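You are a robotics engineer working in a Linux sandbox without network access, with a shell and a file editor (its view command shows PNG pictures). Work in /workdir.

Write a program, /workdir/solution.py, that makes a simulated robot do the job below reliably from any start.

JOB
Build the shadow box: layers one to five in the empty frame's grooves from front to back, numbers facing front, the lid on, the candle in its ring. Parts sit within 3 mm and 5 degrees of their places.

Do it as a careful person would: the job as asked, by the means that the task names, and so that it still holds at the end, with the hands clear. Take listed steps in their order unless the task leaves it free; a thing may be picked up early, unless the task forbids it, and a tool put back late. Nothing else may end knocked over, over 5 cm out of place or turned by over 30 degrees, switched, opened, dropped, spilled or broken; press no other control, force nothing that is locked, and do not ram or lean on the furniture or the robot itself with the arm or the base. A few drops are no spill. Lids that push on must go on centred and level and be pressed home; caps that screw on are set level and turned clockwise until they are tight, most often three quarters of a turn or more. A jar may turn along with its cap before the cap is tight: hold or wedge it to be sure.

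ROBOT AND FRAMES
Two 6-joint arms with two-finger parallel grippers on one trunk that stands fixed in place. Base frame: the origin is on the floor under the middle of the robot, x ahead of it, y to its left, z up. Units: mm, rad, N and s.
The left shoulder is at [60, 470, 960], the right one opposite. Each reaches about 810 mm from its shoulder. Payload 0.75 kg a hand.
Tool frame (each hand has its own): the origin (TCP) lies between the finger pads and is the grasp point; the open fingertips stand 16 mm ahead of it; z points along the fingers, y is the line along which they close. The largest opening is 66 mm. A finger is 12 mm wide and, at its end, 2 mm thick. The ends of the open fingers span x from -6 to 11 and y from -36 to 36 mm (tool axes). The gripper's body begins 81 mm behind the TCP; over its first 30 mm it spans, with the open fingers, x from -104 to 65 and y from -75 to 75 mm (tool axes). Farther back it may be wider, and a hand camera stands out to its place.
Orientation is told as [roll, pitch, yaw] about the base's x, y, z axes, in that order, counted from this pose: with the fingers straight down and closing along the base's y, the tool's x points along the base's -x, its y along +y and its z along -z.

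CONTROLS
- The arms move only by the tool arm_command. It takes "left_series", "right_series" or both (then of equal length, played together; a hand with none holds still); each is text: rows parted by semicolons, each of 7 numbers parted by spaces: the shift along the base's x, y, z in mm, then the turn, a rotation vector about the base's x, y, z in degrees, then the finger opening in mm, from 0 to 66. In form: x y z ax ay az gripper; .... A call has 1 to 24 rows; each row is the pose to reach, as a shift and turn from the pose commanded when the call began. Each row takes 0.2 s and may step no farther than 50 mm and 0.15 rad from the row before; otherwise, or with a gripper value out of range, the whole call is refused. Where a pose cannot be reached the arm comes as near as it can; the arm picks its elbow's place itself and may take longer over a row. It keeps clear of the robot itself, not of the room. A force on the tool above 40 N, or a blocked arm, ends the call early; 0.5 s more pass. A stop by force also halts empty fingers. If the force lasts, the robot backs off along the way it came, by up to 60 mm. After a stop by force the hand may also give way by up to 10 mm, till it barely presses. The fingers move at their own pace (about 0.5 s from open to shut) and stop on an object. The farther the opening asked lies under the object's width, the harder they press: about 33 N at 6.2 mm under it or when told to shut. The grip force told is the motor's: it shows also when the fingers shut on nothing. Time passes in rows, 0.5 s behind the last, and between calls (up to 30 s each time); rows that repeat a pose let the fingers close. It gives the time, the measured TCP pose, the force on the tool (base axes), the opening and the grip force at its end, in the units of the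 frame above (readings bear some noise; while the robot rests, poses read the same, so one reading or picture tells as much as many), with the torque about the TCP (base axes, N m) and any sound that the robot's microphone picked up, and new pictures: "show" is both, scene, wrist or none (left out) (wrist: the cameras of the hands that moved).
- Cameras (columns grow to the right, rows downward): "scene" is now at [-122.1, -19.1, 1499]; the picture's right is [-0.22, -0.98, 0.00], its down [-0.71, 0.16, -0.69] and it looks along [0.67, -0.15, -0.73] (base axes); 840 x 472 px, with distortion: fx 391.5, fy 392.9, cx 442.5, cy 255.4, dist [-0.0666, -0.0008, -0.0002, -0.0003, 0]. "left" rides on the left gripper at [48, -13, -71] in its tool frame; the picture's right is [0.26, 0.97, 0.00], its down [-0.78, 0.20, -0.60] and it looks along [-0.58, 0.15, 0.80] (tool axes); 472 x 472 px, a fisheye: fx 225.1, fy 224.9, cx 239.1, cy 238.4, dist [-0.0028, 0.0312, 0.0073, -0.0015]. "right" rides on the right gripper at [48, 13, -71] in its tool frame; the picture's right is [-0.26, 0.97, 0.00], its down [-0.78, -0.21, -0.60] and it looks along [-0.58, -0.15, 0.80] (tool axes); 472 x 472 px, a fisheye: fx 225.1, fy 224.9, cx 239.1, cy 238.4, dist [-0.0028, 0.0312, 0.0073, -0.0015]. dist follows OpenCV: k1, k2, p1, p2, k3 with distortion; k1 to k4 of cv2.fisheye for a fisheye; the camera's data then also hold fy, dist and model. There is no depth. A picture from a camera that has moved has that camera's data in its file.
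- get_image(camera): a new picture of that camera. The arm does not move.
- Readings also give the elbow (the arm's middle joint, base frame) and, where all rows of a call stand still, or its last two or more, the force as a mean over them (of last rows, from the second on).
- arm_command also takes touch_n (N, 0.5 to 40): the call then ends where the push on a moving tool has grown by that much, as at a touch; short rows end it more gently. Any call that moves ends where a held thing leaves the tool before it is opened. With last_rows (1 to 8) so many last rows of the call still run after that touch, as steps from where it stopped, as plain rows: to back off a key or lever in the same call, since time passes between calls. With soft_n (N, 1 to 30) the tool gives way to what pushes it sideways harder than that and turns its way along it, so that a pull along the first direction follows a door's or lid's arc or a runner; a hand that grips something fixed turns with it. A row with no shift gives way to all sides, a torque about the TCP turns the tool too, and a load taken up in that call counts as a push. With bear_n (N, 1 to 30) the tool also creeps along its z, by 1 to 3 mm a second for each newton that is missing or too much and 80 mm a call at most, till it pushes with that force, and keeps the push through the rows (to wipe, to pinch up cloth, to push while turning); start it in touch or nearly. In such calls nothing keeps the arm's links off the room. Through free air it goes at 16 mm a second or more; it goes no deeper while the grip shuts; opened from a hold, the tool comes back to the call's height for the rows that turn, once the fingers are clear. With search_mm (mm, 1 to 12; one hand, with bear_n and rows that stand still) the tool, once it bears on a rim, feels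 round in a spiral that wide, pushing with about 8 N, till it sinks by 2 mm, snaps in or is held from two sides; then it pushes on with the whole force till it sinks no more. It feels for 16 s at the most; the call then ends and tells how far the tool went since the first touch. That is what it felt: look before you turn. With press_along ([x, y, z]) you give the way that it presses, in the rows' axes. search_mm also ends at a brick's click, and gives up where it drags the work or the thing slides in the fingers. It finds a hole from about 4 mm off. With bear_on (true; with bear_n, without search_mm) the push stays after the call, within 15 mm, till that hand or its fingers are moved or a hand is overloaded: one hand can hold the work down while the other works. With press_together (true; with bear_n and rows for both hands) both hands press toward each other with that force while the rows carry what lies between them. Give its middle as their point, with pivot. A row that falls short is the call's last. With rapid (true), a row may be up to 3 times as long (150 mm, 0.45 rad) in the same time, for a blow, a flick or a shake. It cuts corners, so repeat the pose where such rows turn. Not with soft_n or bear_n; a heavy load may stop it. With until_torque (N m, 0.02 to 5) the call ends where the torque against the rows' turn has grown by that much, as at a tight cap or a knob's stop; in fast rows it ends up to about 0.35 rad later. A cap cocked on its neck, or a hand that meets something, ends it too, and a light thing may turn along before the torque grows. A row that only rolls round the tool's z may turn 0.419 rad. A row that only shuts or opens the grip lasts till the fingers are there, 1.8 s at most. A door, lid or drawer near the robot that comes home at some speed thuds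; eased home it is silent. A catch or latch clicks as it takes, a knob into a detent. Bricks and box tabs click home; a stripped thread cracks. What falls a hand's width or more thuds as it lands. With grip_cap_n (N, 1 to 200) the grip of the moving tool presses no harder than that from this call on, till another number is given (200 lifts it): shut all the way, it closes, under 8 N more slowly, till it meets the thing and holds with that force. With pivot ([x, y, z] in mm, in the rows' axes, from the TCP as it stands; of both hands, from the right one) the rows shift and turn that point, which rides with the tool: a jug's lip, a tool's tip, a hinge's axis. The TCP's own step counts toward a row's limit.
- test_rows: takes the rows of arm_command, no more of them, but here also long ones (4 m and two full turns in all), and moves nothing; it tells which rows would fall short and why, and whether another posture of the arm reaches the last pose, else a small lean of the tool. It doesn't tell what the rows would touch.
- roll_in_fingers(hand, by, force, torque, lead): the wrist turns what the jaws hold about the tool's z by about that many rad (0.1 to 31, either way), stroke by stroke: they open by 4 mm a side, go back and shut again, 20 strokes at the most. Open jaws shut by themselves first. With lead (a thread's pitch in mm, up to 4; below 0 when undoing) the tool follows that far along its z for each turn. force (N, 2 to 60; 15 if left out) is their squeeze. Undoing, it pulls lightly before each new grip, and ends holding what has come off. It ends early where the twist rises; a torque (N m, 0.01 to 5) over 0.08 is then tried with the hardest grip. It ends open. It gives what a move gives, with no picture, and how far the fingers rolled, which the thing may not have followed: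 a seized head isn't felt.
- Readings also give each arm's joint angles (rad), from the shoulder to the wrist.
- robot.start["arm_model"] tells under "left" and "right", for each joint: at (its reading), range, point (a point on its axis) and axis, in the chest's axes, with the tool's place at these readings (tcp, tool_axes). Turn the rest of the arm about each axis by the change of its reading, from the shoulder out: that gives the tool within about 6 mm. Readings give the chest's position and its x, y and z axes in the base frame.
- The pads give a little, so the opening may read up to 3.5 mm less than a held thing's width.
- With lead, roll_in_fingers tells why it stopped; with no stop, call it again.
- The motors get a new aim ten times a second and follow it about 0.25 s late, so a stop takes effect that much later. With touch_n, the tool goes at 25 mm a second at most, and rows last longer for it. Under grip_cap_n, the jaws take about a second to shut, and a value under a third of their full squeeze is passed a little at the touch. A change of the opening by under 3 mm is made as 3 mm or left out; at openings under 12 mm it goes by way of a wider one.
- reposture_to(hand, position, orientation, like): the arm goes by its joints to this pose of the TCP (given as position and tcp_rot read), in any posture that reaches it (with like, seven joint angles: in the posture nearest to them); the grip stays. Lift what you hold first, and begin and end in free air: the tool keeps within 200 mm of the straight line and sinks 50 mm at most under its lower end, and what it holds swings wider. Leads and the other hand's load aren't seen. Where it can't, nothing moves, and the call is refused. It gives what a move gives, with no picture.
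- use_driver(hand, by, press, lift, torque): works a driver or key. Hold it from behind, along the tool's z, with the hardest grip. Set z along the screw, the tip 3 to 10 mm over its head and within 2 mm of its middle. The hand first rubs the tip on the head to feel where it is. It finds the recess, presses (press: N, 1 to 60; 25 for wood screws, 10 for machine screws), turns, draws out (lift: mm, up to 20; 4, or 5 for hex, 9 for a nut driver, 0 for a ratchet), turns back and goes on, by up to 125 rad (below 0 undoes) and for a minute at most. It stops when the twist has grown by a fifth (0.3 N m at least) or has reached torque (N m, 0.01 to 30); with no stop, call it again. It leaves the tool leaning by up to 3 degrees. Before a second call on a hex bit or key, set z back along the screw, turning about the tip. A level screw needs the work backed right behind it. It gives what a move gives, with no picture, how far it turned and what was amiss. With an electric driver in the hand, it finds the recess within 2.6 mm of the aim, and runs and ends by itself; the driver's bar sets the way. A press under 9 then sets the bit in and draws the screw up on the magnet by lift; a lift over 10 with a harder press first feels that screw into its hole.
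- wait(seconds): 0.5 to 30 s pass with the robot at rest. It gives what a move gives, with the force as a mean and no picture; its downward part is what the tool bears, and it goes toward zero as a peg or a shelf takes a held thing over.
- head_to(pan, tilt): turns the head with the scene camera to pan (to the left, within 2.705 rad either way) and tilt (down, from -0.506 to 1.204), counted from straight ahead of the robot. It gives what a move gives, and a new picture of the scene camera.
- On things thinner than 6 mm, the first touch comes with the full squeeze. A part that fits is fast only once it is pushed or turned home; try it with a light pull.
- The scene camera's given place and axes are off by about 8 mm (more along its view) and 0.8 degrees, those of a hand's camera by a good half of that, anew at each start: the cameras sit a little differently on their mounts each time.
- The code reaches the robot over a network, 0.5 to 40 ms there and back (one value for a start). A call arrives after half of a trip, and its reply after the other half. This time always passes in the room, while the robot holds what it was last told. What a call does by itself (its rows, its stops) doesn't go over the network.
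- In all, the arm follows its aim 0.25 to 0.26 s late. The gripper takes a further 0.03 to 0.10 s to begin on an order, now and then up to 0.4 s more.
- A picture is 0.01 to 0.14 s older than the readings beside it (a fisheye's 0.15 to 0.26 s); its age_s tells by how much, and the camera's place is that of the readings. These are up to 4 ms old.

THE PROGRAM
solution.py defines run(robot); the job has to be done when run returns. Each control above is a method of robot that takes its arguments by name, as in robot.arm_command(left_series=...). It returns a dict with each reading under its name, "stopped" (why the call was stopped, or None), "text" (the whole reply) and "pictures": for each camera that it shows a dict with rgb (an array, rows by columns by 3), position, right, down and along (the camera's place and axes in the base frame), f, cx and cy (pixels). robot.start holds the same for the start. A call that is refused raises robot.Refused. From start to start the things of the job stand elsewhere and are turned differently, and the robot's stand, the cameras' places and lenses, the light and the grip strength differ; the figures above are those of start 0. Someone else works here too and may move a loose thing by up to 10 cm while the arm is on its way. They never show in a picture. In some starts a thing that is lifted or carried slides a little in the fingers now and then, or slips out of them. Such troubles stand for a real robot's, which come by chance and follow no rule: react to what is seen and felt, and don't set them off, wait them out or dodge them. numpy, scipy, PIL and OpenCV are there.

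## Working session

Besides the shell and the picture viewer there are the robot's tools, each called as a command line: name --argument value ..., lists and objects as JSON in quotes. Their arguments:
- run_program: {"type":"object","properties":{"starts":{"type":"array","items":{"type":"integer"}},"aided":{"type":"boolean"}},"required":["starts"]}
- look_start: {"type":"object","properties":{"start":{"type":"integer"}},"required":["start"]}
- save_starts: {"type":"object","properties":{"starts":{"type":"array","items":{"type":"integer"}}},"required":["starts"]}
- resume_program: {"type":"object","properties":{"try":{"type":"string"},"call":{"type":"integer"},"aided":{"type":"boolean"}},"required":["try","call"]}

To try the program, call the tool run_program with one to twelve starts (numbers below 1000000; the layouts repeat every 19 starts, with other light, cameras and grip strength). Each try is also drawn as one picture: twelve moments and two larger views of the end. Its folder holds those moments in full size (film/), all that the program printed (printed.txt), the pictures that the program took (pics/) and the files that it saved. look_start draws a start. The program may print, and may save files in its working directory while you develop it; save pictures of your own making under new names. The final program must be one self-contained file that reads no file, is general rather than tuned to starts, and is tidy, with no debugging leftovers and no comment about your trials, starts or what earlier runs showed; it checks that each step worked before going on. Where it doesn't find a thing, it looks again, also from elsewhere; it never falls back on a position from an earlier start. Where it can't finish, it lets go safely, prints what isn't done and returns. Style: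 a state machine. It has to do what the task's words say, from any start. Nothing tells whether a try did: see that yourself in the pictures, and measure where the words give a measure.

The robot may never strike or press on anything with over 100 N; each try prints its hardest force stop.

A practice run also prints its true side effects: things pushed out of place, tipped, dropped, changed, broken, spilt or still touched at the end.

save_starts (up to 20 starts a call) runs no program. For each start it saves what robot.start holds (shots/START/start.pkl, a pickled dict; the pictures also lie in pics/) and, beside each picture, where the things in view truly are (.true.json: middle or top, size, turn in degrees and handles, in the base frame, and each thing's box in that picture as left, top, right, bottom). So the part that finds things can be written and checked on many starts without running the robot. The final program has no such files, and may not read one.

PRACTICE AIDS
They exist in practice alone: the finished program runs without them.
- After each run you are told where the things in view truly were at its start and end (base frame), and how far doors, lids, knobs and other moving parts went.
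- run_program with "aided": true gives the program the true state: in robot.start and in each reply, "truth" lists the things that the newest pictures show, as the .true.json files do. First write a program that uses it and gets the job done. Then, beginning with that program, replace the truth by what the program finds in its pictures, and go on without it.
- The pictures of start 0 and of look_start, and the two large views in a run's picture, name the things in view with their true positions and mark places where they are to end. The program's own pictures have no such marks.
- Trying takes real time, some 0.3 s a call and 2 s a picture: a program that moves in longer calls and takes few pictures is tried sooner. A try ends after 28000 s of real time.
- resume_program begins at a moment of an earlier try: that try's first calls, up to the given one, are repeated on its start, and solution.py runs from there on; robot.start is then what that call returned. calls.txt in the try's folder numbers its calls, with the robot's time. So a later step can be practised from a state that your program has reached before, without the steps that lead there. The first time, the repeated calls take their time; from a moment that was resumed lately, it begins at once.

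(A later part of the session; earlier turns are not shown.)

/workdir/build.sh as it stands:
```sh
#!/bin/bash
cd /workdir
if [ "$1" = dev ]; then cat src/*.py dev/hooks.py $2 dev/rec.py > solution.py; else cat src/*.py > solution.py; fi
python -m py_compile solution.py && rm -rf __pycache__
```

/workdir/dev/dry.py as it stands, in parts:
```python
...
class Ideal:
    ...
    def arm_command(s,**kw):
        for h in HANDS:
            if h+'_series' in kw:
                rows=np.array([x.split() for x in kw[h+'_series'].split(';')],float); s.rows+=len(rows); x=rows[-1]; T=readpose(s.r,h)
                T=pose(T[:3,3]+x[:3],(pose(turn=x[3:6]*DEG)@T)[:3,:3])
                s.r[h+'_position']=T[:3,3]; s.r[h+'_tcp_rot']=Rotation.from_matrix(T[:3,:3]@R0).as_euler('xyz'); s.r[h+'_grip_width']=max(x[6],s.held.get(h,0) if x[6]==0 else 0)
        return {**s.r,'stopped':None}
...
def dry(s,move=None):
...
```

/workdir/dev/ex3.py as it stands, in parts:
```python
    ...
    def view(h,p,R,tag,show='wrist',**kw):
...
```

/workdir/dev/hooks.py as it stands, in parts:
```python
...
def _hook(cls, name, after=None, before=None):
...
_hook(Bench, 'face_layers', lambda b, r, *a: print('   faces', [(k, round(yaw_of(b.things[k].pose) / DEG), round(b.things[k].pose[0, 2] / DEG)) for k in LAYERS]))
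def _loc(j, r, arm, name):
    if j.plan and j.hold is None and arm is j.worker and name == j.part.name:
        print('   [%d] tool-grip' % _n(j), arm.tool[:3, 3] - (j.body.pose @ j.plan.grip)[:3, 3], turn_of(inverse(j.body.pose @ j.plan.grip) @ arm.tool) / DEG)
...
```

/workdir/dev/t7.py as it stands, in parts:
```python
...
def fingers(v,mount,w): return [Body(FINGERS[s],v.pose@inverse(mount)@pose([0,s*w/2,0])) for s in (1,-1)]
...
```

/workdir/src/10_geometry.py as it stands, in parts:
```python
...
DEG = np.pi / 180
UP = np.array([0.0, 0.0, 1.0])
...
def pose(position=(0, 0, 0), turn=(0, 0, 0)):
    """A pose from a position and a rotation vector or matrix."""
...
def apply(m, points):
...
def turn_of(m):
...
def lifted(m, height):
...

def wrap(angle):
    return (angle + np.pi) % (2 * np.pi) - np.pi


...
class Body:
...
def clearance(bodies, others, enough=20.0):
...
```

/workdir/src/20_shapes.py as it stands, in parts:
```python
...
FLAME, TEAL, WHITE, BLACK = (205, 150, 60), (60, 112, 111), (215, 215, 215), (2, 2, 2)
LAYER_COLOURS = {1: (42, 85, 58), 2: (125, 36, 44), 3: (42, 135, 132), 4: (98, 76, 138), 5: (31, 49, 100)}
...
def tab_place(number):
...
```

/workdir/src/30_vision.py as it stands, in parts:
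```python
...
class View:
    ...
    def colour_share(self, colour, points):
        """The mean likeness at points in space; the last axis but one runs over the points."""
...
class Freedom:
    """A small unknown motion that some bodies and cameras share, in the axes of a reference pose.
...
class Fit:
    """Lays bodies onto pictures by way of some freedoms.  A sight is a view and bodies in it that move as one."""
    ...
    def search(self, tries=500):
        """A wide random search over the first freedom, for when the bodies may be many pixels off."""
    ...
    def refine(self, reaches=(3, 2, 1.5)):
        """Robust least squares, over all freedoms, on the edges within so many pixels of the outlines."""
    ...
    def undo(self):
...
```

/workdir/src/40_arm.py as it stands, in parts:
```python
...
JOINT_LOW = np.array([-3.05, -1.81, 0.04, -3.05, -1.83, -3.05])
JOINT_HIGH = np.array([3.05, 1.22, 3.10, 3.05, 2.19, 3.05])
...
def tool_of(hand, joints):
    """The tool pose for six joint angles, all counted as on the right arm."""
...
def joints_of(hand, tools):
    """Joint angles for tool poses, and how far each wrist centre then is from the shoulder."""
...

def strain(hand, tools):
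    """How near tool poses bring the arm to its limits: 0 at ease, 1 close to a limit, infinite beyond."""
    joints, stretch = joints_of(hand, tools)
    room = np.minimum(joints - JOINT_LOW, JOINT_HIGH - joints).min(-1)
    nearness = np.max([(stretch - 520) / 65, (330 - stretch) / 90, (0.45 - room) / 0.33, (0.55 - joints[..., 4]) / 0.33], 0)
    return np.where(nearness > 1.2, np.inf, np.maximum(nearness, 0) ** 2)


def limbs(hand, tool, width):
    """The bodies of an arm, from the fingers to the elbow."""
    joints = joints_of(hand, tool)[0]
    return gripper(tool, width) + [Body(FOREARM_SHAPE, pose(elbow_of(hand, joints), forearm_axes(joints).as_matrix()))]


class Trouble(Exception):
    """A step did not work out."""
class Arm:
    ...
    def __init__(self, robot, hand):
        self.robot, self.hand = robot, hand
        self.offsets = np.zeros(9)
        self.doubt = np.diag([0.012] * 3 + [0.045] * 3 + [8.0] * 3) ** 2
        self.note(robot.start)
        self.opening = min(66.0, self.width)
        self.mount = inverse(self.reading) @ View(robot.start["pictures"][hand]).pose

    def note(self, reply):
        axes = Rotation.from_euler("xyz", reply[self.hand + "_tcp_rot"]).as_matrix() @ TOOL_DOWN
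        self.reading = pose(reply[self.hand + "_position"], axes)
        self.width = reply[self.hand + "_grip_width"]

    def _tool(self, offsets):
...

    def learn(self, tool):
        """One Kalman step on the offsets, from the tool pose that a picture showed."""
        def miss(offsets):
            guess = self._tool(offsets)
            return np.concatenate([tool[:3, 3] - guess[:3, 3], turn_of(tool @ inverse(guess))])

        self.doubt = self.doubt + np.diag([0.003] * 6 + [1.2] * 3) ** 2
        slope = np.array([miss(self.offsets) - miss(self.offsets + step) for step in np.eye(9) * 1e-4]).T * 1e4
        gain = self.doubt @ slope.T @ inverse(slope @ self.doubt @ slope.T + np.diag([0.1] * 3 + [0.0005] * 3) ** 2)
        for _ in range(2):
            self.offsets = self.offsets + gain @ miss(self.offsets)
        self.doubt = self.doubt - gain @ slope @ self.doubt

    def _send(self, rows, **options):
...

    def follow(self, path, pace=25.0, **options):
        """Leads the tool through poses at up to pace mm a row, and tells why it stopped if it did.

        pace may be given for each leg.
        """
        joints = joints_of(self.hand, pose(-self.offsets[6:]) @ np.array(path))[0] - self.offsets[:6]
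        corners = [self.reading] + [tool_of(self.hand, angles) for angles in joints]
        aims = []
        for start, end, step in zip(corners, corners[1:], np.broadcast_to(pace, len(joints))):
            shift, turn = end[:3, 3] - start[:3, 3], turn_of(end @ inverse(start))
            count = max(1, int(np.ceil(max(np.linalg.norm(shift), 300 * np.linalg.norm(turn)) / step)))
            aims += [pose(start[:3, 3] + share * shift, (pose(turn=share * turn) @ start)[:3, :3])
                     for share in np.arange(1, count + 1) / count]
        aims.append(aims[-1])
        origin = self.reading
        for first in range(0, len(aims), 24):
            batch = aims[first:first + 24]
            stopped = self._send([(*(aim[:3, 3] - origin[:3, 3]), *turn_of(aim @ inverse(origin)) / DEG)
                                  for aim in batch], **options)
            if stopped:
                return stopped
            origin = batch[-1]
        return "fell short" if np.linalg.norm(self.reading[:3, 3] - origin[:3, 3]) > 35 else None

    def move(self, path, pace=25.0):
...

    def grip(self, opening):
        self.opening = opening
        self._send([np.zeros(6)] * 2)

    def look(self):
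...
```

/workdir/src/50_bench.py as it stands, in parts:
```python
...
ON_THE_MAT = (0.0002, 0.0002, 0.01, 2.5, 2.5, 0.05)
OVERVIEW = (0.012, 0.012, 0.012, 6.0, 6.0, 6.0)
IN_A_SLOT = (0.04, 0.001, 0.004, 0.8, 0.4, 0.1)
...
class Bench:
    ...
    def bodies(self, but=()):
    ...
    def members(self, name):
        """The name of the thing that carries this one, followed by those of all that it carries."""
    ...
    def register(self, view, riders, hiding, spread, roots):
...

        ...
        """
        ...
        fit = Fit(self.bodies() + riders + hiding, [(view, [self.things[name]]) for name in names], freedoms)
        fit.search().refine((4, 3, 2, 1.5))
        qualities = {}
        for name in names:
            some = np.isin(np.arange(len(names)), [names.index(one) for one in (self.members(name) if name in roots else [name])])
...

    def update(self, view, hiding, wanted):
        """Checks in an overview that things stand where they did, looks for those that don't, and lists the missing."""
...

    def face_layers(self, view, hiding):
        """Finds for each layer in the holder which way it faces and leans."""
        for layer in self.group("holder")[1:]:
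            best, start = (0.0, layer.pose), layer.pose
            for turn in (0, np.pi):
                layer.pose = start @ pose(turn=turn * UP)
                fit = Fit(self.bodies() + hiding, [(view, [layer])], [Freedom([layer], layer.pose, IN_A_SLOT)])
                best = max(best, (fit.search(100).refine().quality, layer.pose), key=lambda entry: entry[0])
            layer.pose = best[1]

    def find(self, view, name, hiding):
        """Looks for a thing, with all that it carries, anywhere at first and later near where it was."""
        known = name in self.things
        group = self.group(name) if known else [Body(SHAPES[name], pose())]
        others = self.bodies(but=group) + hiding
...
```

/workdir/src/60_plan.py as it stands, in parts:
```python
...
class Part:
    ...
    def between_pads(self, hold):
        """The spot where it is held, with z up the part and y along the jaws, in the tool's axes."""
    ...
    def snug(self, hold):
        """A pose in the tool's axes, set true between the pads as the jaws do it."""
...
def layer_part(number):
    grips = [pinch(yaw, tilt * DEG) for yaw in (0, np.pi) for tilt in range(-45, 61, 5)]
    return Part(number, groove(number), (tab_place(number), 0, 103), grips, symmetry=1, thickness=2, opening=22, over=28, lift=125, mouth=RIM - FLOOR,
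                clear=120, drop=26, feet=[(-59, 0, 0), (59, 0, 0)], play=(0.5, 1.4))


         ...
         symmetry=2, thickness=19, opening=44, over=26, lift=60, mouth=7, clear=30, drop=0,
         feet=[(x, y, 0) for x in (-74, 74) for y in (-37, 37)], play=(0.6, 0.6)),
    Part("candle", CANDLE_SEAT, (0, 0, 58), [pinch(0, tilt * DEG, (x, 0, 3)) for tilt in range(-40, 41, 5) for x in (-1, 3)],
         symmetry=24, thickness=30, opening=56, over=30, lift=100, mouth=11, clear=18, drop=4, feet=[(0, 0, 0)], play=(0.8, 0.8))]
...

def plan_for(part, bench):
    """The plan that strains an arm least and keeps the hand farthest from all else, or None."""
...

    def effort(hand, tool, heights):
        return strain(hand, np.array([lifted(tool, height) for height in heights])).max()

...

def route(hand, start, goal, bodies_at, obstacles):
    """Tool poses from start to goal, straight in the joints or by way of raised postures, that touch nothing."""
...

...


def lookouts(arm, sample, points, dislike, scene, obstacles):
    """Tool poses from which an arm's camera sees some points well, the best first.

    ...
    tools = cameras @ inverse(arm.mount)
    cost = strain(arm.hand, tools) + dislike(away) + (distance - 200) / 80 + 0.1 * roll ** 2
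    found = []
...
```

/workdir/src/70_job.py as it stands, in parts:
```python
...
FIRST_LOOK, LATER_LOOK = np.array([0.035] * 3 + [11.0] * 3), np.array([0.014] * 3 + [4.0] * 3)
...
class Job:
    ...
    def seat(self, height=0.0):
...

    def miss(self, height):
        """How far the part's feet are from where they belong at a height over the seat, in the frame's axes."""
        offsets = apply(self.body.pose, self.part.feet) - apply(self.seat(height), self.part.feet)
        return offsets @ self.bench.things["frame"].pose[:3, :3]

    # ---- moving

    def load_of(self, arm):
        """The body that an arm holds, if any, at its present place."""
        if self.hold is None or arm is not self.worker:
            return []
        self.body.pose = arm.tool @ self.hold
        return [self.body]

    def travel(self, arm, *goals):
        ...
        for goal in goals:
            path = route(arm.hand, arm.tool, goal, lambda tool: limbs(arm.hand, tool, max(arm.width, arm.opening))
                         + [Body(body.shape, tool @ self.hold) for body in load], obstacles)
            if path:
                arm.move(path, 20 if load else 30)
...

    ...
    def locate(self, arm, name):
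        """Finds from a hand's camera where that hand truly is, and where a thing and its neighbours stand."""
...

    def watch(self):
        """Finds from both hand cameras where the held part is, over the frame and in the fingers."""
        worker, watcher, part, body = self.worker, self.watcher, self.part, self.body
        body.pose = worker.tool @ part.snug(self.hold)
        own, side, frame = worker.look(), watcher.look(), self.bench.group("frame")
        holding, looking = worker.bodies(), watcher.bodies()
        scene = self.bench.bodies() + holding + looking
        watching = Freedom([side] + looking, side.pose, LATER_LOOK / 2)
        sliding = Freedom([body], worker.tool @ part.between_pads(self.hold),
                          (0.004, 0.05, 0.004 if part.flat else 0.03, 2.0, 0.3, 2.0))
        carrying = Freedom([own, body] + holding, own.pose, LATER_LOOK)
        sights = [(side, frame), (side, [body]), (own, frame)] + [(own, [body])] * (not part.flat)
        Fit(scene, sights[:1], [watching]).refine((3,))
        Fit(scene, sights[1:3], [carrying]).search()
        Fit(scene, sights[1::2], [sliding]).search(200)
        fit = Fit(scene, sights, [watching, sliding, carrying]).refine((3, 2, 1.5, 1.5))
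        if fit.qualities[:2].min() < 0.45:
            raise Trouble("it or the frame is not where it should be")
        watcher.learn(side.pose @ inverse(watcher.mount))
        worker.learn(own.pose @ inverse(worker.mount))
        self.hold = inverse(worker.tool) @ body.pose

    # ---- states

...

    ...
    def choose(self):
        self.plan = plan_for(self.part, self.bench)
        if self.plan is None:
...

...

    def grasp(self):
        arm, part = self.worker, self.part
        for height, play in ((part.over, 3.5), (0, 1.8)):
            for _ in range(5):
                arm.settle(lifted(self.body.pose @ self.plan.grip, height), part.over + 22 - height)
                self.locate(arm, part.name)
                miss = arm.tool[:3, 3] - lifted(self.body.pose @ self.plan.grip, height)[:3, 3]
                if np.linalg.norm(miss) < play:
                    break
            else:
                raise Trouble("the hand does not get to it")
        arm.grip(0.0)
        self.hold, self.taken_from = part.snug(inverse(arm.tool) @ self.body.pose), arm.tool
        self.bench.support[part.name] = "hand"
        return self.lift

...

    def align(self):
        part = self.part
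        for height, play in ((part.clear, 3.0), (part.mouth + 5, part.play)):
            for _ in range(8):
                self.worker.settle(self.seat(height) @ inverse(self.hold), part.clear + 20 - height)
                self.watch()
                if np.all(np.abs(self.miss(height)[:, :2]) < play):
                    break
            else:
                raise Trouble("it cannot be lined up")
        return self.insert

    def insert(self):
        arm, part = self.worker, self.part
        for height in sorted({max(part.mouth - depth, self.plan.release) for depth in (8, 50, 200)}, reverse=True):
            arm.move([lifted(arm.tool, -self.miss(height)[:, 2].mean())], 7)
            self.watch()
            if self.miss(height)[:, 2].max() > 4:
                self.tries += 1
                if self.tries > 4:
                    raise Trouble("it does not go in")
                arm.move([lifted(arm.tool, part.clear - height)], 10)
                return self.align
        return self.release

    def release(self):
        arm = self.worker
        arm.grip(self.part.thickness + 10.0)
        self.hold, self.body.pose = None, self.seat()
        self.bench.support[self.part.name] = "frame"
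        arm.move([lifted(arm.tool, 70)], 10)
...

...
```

```bash
cd /workdir && python - <<'E'
def sub(f,a,b,n=1):
    s=open(f).read(); assert a in s,(f,a); open(f,'w').write(s.replace(a,b,n))
def cut(f,a,b,new):
    s=open(f).read(); i=s.index(a); j=s.index(b,i) if b else len(s); open(f,'w').write(s[:i]+new+s[j:])
A='src/40_arm.py'; B='src/50_bench.py'; P='src/60_plan.py'; J='src/70_job.py'
cut(A,'def strain(','def limbs(','')
sub(A,'''        self.opening = min(66.0, self.width)
''','''        self.aim, self.opening = self.reading, min(66.0, self.width)
''')
sub(A,'''        self.width = reply[self.hand + "_grip_width"]
''','''        self.width, self.push = reply[self.hand + "_grip_width"], reply[self.hand + "_contact_force"][2]
''')
sub(A,'''    def learn(self, tool):''','''    def strain(self, tools):
        """How near tool poses bring the arm to its limits: 0 at ease, 1 close to a limit, infinite beyond."""
        joints, stretch = joints_of(self.hand, pose(-self.offsets[6:]) @ tools)
        room = np.minimum(joints - JOINT_LOW, JOINT_HIGH - joints).min(-1)
        nearness = np.max([(stretch - 520) / 65, (330 - stretch) / 90, (0.45 - room) / 0.33,
                           (0.55 - joints[..., 4]) / 0.33], axis=0)
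        return np.where(nearness > 1.2, np.inf, np.maximum(nearness, 0) ** 2)

    def learn(self, tool):''')
cut(A,'    def follow(','    def grip(','''    def move(self, path, pace=25.0, gain=1.0):
        """Leads the tool through poses at up to pace mm a row (one figure, or one for each leg).

        gain is the share that is made good of how far the last move fell short.
        """
        joints = joints_of(self.hand, pose(-self.offsets[6:]) @ np.array(path))[0] - self.offsets[:6]
        corners = [blend(self.aim, self.reading, gain)] + [tool_of(self.hand, angles) for angles in joints]
        aims = []
        for start, end, step in zip(corners, corners[1:], np.broadcast_to(pace, len(joints))):
            way = max(np.linalg.norm(end[:3, 3] - start[:3, 3]), 300 * np.linalg.norm(turn_of(end @ inverse(start))))
            aims += [blend(start, end, share) for share in np.linspace(0, 1, 2 + int(way / step))[1:]]
        aims.append(aims[-1])
        self.aim = corners[0]
        for first in range(0, len(aims), 24):
            batch = aims[first:first + 24]
            stopped = self._send([(*(aim[:3, 3] - self.aim[:3, 3]), *turn_of(aim @ inverse(self.aim)) / DEG)
                                  for aim in batch])
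            self.aim = batch[-1]
            if stopped or np.linalg.norm(self.reading[:3, 3] - self.aim[:3, 3]) > 45:
                self.aim = self.reading
                raise Trouble(f"the {self.hand} arm stopped: {stopped or 'it fell short'}")

    def settle(self, tool, run_up, gain):
        """Comes straight down to a pose, each time with the same run-up of every joint, so that friction repeats."""
        above = lifted(tool, run_up)
        there, here, beyond = joints_of(self.hand, np.array([above, tool, lifted(tool, -30)]))[0]
        side = np.where(there - beyond < -0.006, -1, 1)
        extra = side * np.clip(self.RUN_UP - side * (there - here), 0, self.RUN_UP)
        swing = [self.tool] + [tool_of(self.hand, there + share * extra) for share in (1, 1, 0.7, 0.45, 0.28, 0.15, 0.05)]
        swing = [lifted(one, max(0.0, above[2, 3] - one[2, 3])) for one in swing]
        descent = [lifted(tool, height) for height in (run_up, 8, 4, 2, 0, 0)]
        self.move(swing + descent, [14] * len(swing) + [7] * len(descent), gain)

    def home_in(self, tool, run_up, is_there):
        """Settles on a pose again and again, till is_there accepts the tool's pose."""
        for attempt in range(12):
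            self.settle(tool, run_up, 1.0 if attempt < 2 else 0.5)
            if is_there(self.tool):
                return

''')
sub('src/10_geometry.py','''def wrap(angle):''','''def blend(start, end, share):
    turn = pose(turn=share * turn_of(end @ inverse(start))) @ start
    return pose(start[:3, 3] + share * (end[:3, 3] - start[:3, 3]), turn[:3, :3])


def wrap(angle):''')
# ---- planning
sub(P,'def plan_for(part, bench):','def plan_for(part, bench, arms):')
sub(P,'return strain(hand, np.array(','return arms[hand].strain(np.array(')
sub(P,'strain(arm.hand, tools) + dislike','arm.strain(tools) + dislike')
sub(P,'thickness=2, opening=22,','thickness=2, opening=15,')
sub(P,'for tilt in range(-40, 41, 5) for x in (-1, 3)]','for tilt in range(-65, 66, 5) for x in (-1, 3)]')
cut(P,'def route(','def lookouts(','''class Maze:
    """Finds for an arm a way between two tool poses on which the bodies that it moves keep off all obstacles."""

    SWEEP = np.array([2, 2, 1.5, 1, 1, 1])  # about how far each joint swings the hand

    def __init__(self, hand, start, goal, bodies_at, obstacles):
        self.hand, self.bodies_at, self.obstacles = hand, bodies_at, obstacles
        self.first, self.last = joints_of(hand, np.array([start, goal]))[0]
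        self.ends = [(tool[:3, 3], clearance(bodies_at(tool), obstacles, 25)) for tool in (start, goal)]
        self.low = np.min([JOINT_LOW * [1, 1, 1, 1, 0, 1] + 0.1, self.first, self.last], axis=0)
        self.high = np.max([JOINT_HIGH - 0.1, self.first, self.last], axis=0)
        self.random = np.random.default_rng(0)

    def _length(self, start, end):
        return np.abs((end - start) * self.SWEEP).max()

    def _steps(self, corners):
        return np.vstack([np.linspace(start, end, 2 + int(self._length(start, end) / 0.12))[1:]
                          for start, end in zip(corners, corners[1:])])

    def _free(self, corners, room):
        for joints in self.random.permutation(self._steps(corners)):
            tool = tool_of(self.hand, joints)
            needed = min(room, *(gap - 3 + 0.1 * np.linalg.norm(tool[:3, 3] - place) for place, gap in self.ends))
            if clearance(self.bodies_at(tool), self.obstacles, 25) < needed:
                return False
        return True

    def _arched(self):
        for rise in np.arange(6)[:, None] * [0, -0.08, 0, 0, 0.08, 0]:
            inner = [self.first + share * (self.last - self.first) + rise for share in (0.04, 0.96)]
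            corners = [self.first, *np.clip(inner, self.low, self.high), self.last]
            if self._free(corners, 25):
                return corners
        return None

    def _grown(self):
        """Grows a tree of free moves from each end till the two meet, then cuts the corners."""
        trees = [[self.first]], [[self.last]]
        for attempt in range(500):
            own, other = trees[attempt % 2], trees[1 - attempt % 2]
            aim = self.first + self.random.uniform(0, 1, 6) * (self.last - self.first) + self.random.normal(0, 0.4, 6)
            branch = min(own, key=lambda chain: self._length(chain[-1], aim))
            step = (aim - branch[-1]) * self.random.uniform(0.2, 0.9) / self._length(branch[-1], aim)
            node = np.clip(branch[-1] + step, self.low, self.high)
            if not self._free([branch[-1], node], 20):
                continue
            own.append(branch + [node])
            meeting = min(other, key=lambda chain: self._length(chain[-1], node))
            if self._free([node, meeting[-1]], 20):
                corners = (own[-1] + meeting[::-1])[::1 - 2 * (attempt % 2)]
                for index in range(len(corners) - 2, 0, -1):
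                    if self._free([corners[index - 1], corners[index + 1]], 20):
                        del corners[index]
                return corners
        return None

    def way(self):
        corners = self._arched() or self._grown()
        return corners and [tool_of(self.hand, joints) for joints in self._steps(corners)]


''')
# ---- bench
sub(B,'''        fit.search().refine((4, 3, 2, 1.5))
        qualities = {}
''','''        fit.search().refine((4, 3))
        for root in roots:
            if root != "mat":
                self._follow(view, root, fit.scene)
        fit.refine((2, 1.5))
        qualities = {}
''')
sub(B,'''    def update(self, view''','''    def _follow(self, view, name, scene):
        """Moves a thing that fits a picture poorly to a place near by, if it fits better there."""
        group = self.group(name)
        before = Fit(scene, [(view, group)], [Freedom(group, pose(group[0].middle), ON_THE_MAT)])
        if before.refine((2,)).quality < 0.8:
            fit = Fit(scene, [(view, group)], [Freedom(group, pose(group[0].middle), NUDGED)])
            if fit.search(300).refine((3, 2)).quality < before.quality + 0.05:
                fit.undo()

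    def update(self, view''')
sub(B,'OVERVIEW =','NUDGED = (0.0002, 0.0002, 0.06, 8.0, 8.0, 0.05)\nOVERVIEW =')
cut(B,'    def face_layers(','    def find(','''    def face_layers(self, view, hiding):
        """Finds for each layer in the holder which way it faces and leans, by its outline and its white label."""
        for number in self.members("holder")[1:]:
            layer, start, guesses = self.things[number], self.things[number].pose, []
            label = [(tab_place(number) + x, 0, z) for x in (-6.5, 6.5) for z in range(94, 110, 2)]
            for turn in (0, np.pi):
                layer.pose = start @ pose(turn=turn * UP)
                fit = Fit(self.bodies() + hiding, [(view, [layer])], [Freedom([layer], layer.pose, IN_A_SLOT)])
                quality = fit.search(100).refine().quality
                colour = WHITE if apply(inverse(layer.pose), view.pose[:3, 3])[1] < 0 else LAYER_COLOURS[number]
                guesses.append((quality + view.colour_share(colour, apply(layer.pose, label)), layer.pose))
            layer.pose = max(guesses, key=lambda guess: guess[0])[1]

''')
# ---- job
sub(J,'''            path = route(arm.hand, arm.tool, goal, lambda tool: limbs(arm.hand, tool, max(arm.width, arm.opening))
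                         + [Body(body.shape, tool @ self.hold) for body in load], obstacles)
''','''            path = Maze(arm.hand, arm.tool, goal, lambda tool: limbs(arm.hand, tool, max(arm.width, arm.opening))
                        + [Body(body.shape, tool @ self.hold) for body in load], obstacles).way()
''')
sub(J,'plan_for(self.part, self.bench)','plan_for(self.part, self.bench, self.arms)')
cut(J,'    def miss(','    # ---- moving','''    def miss(self, height):
        """How far the held part's feet are from where they belong at a height over the seat, in the frame's axes."""
        offsets = apply(self.worker.tool @ self.hold, self.part.feet) - apply(self.seat(height), self.part.feet)
        return offsets @ self.bench.things["frame"].pose[:3, :3]

    def height(self):
        return self.miss(0)[:, 2].mean()

    def lined_up(self, height, play):
        return np.all(np.abs(self.miss(height)) < (*play, 4.0))

''')
cut(J,'    def watch(','    # ---- states','''    def watch(self):
        """Finds from both hand cameras where the frame is, the held part over it, and the part in the fingers."""
        worker, watcher, part, body = self.worker, self.watcher, self.part, self.body
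        body.pose = worker.tool @ part.snug(self.hold)
        own, side, frame = worker.look(), watcher.look(), self.bench.group("frame")
        holding, looking = worker.bodies(), watcher.bodies()
        scene = self.bench.bodies() + holding + looking
        pushing = Freedom(frame, pose(frame[0].middle), (0.0002, 0.0002, 0.02, 3.0, 3.0, 0.05))
        watching = Freedom([side] + looking, side.pose, LATER_LOOK / 4)
        carrying = Freedom([own, body] + holding, own.pose, LATER_LOOK)
        sliding = Freedom([body], worker.tool @ part.between_pads(self.hold),
                          (0.004, 0.05, 0.004 if part.flat else 0.03, 2.0, 0.3, 2.0))
        sights = [(side, frame), (side, [body]), (own, frame)] + [(own, [body])] * (not part.flat)
        Fit(scene, sights[:1], [pushing, watching]).search(200).refine((3,))
        Fit(scene, sights[1:3], [carrying]).search()
        Fit(scene, sights[1::2], [sliding]).search(200)
        fit = Fit(scene, sights, [pushing, watching, sliding, carrying]).refine((3, 2, 1.5, 1.5))
        if fit.qualities[:2].min() < 0.45:
            raise Trouble("it or the frame is not where it should be")
        worker.learn(own.pose @ inverse(worker.mount))
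        self.hold = inverse(worker.tool) @ body.pose

''')
cut(J,'    def grasp(','        arm.grip(0.0)','''    def grasp(self):
        arm, part = self.worker, self.part
        for height, play in ((part.over, (2.5, 2.5, 5.0)), (0, (1.5, 1.5, 2.0))):
            def is_there(tool, slack=1.0):
                return np.all(np.abs(tool - lifted(self.body.pose @ self.plan.grip, height))[:3, 3] < slack * np.array(play))

            for _ in range(4):
                arm.home_in(lifted(self.body.pose @ self.plan.grip, height), part.over + 22 - height, is_there)
                self.locate(arm, part.name)
                if is_there(arm.tool, 1.4):
                    break
            else:
                raise Trouble("the hand does not get to it")
''')
cut(J,'    def align(','    def release(','''    def align(self):
        part, arm = self.part, self.worker
        hover = part.mouth + 5
        arm.home_in(self.seat(part.clear) @ inverse(self.hold), 20, lambda _: self.lined_up(part.clear, (2.5, 2.5)))
        for _ in range(6):
            self.watch()
            if self.lined_up(hover, 1.4 * part.play):
                return self.insert
            arm.home_in(self.seat(hover) @ inverse(self.hold), part.clear + 15 - hover,
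                        lambda _: self.lined_up(hover, part.play))
        raise Trouble("it cannot be lined up")

    def insert(self):
        """Lowers the part in short steps till it is deep enough to be let go, or is held up."""
        arm, heights = self.worker, [self.height()]
        arm.move([lifted(arm.tool, -9)], 4)
        while True:
            heights.append(self.height())
            if heights[-1] < self.plan.release + 1.5 or arm.push > 7 or heights[-5:][0] - heights[-1] < 1.5 * len(heights[-5:]) - 4:
                break
            arm.move([self.seat(max(heights[-1] - 9, self.plan.release - 3)) @ inverse(self.hold)], 5, 0.8)
        if heights[-1] < self.part.drop + 3:
            return self.release
        self.tries += 1
        if self.tries > 4:
            raise Trouble("it does not go in")
        arm.move([lifted(arm.tool, self.part.clear + 10 - heights[-1])], 10)
        return self.align

''')
sub(P,'play=(0.5, 1.4))','play=(0.4, 1.2))')
sub(P,'play=(0.6, 0.6))','play=(0.55, 0.55))')
sub('dev/hooks.py','''def _loc(''','''def _settled(a, r, tool, run_up, gain): print('      settle', a.hand, (a.tool - tool)[:3, 3], 'Fz', a.push)
_hook(Arm, 'settle', _settled)
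def _ins(j, r):
    print('   inserted to', round(j.height(), 1), j.miss(0).mean(0), 'Fz', j.worker.push, r.__name__)
_hook(Job, 'insert', _ins)
def _loc(''')
sub('dev/dry.py',"s.r[h+'_grip_width']=","s.r[h+'_contact_force']=[0,0,0]; s.r[h+'_grip_width']=")
E
cd dev; export OMP_NUM_THREADS=1; (python dry.py 0 1 2 3 4 5 6 7 8 > /tmp/d1.txt 2>&1 &) ; timeout 550 python dry.py 9 10 11 12 13 14 15 16 17 18 > /tmp/d2.txt 2>&1; sleep 5; cat /tmp/d1.txt /tmp/d2.txt | uniq
```

```text
0 yaw -64 ok 17s rows 2296 1:l40/12(0s) [az15 el46 d200] 2:l45/20(0s) [az25 el45 d204] 3:r-30/0(0s) [az-36 el34 d206] 4:r50/16(0s) [az-25 el43 d211] 5:r-25/8(0s) [az-24 el42 d215] lid:r-0/0(0s) [az-146 el23 d242] candle:r10/0(8s) [az-22 el38 d357]
1 yaw -90 ok 18s rows 2224 1:l15/12(0s) [az171 el23 d214] 2:l-20/20(1s) [az170 el34 d210] 3:l-25/16(1s) [az160 el25 d204] 4:l-30/16(1s) [az159 el35 d201] 5:r-20/8(1s) [az-0 el42 d216] lid:r-0/0(0s) [az-10 el23 d242] candle:r15/0(4s) [az0 el46 d314]
2 yaw -173 ok 12s rows 1998 1:l-0/8(0s) [az-168 el23 d214] 2:l-15/4(1s) [az-167 el24 d209] 3:l-15/4(0s) [az-177 el24 d243] 4:l-15/4(1s) [az-167 el35 d201] 5:l-15/8(1s) [az-177 el36 d196] lid:l20/0(1s) [az-177 el33 d203] candle:r15/0(4s) [az2 el32 d265]
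3 yaw 133 ok 11s rows 2386 1:r-35/12(0s) [az7 el25 d234] 2:r-40/8(0s) [az7 el25 d239] 3:r-20/4(0s) [az7 el24 d245] 4:r-30/0(0s) [az16 el33 d211] 5:r-15/8(1s) [az7 el33 d216] lid:r-0/0(0s) [az7 el33 d203] candle:r15/0(4s) [az6 el31 d304]
4 yaw 99 ok 17s rows 2457 1:l-30/12(0s) [az-179 el23 d254] 2:l-15/4(0s) [az-179 el24 d249] 3:l-15/4(0s) [az-179 el24 d243] 4:l-15/4(0s) [az-179 el25 d238] 5:l-15/8(1s) [az-168 el36 d196] lid:r-30/0(1s) [az31 el43 d244] candle:r15/0(4s) [az26 el39 d306]
5 yaw 164 ok 12s rows 1960 1:l-15/12(0s) [az176 el33 d255] 2:l-15/4(0s) [az176 el33 d250] 3:l-15/4(0s) [az176 el34 d245] 4:l-15/4(0s) [az-163 el35 d201] 5:l-15/8(1s) [az-163 el36 d196] lid:r20/0(1s) [az-4 el24 d202] candle:r15/0(4s) [az5 el32 d265]
6 yaw -89 ok 13s rows 2345 1:l-30/12(0s) [az170 el42 d215] 2:l-30/16(0s) [az169 el43 d211] 3:r-20/4(0s) [az-11 el34 d246] 4:r-25/4(0s) [az-11 el43 d211] 5:r-15/8(0s) [az-10 el42 d216] lid:r-10/0(0s) [az-1 el33 d243] candle:r15/0(4s) [az-9 el46 d313]
7 yaw -90 ok 18s rows 2436 1:l-35/12(0s) [az-11 el46 d199] 2:l-35/20(0s) [az0 el45 d203] 3:r-25/4(0s) [az0 el34 d246] 4:r40/0(0s) [az-10 el24 d210] 5:r-20/8(0s) [az0 el42 d216] lid:r-0/0(0s) [az-20 el43 d204] candle:r15/0(6s) [az0 el46 d314]
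8 yaw -89 ok 29s rows 2297 1:l-0/8(0s) [az20 el45 d240] 2:l-10/4(1s) [az-1 el35 d241] 3:l-0/8(0s) [az-1 el34 d246] 4:l5/12(1s) [az18 el43 d211] 5:l10/12(1s) [az-1 el33 d256] lid:r20/0(1s) [az-171 el24 d202] candle:l20/0(8s) [az7 el46 d314]
9 yaw -90 ok 24s rows 2523 1:l-0/8(0s) [az11 el45 d289] 2:l-15/4(1s) [az10 el25 d239] 3:l-15/4(0s) [az10 el34 d246] 4:l-15/4(1s) [az10 el33 d251] 5:l10/8(1s) [az9 el33 d255] lid:l10/0(1s) [az10 el33 d243] candle:l15/0(5s) [az8 el46 d313]
10 yaw -89 ok 23s rows 2447 1:l-15/12(0s) [az10 el46 d199] 2:l-20/20(0s) [az20 el45 d204] 3:l-30/16(1s) [az19 el44 d207] 4:l-30/16(0s) [az-1 el24 d250] 5:r-25/8(1s) [az-10 el42 d216] lid:r-0/0(0s) [az-1 el33 d243] candle:r15/0(6s) [az-9 el46 d313]
11 yaw -91 ok 19s rows 2126 1:l10/12(0s) [az162 el33 d214] 2:l-10/12(0s) [az162 el24 d208] 3:l-15/12(1s) [az161 el35 d205] 4:l-20/20(1s) [az20 el43 d211] 5:r-30/8(1s) [az-8 el42 d216] lid:r-0/0(0s) [az-19 el23 d242] candle:r15/0(5s) [az-7 el46 d314]
12 yaw -89 ok 19s rows 2068 1:l10/12(0s) [az160 el33 d214] 2:l10/12(0s) [az9 el25 d239] 3:l-15/12(0s) [az159 el34 d205] 4:l-25/16(0s) [az158 el35 d201] 5:r-25/8(1s) [az-10 el42 d216] lid:r-0/0(0s) [az-11 el43 d204] candle:r15/0(5s) [az-9 el46 d313]
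13 yaw -89 ok 17s rows 2545 1:l-30/12(0s) [az-1 el36 d197] 2:l-30/16(0s) [az20 el45 d204] 3:r-30/0(0s) [az-11 el25 d205] 4:r40/0(0s) [az-11 el24 d210] 5:r-25/8(0s) [az-10 el23 d215] lid:r-0/0(0s) [az-1 el33 d243] candle:r10/0(6s) [az-1 el46 d314]
14 yaw 148 ok 12s rows 2112 1:l-20/12(0s) [az-169 el42 d215] 2:l-15/4(0s) [az-178 el33 d250] 3:l-15/4(0s) [az-158 el44 d207] 4:l-15/4(0s) [az-147 el35 d201] 5:l-15/8(0s) [az-178 el47 d199] lid:r20/0(1s) [az2 el33 d203] candle:r15/0(4s) [az-7 el32 d265]
15 yaw 136 ok 15s rows 2379 1:l25/12(0s) [az-176 el33 d255] 2:l20/4(0s) [az-176 el33 d250] 3:l20/4(0s) [az-176 el34 d245] 4:l15/4(0s) [az174 el45 d242] 5:l10/8(0s) [az174 el46 d238] lid:r20/0(1s) [az4 el33 d203] candle:r15/0(4s) [az-5 el32 d265]
Trouble with the candle: no grip reaches both places
Not done: the candle
16 yaw -90 LEFT 1 88s rows 2237 1:l-0/8(0s) [az0 el25 d234] 2:l10/12(1s) [az-0 el25 d239] 3:l10/12(0s) [az0 el24 d245] 4:l-15/12(0s) [az19 el43 d211] 5:l-20/20(1s) [az-0 el23 d255] lid:r20/0(1s) [az-0 el23 d242]
17 yaw 94 ok 19s rows 2658 1:l-30/12(0s) [az176 el23 d254] 2:l-20/4(0s) [az176 el24 d249] 3:l-20/4(0s) [az176 el24 d243] 4:l-15/4(0s) [az176 el25 d238] 5:l-15/8(0s) [az-173 el46 d199] lid:r10/0(0s) [az176 el23 d242] candle:r15/0(4s) [az22 el39 d307]
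18 yaw -171 ok 11s rows 2517 1:r-40/12(0s) [az-10 el46 d239] 2:r-35/0(0s) [az-9 el45 d243] 3:r-25/4(0s) [az-9 el44 d247] 4:r-30/0(0s) [az-18 el24 d209] 5:r-15/8(0s) [az1 el23 d215] lid:r-10/0(0s) [az1 el24 d202] candle:r15/0(4s) [az1 el32 d265]
```

```bash
cd /workdir && ./build.sh dev && cd dev && OMP_NUM_THREADS=1 python t25.py 16 candle 2>&1 | tail -3
```

```text
    q,d=joints_of(h,np.array([lifted(T,x) for x in hs])); st=strain(h,np.array([lifted(T,x) for x in hs])).max()
                                                             ^^^^^^
NameError: name 'strain' is not defined
```

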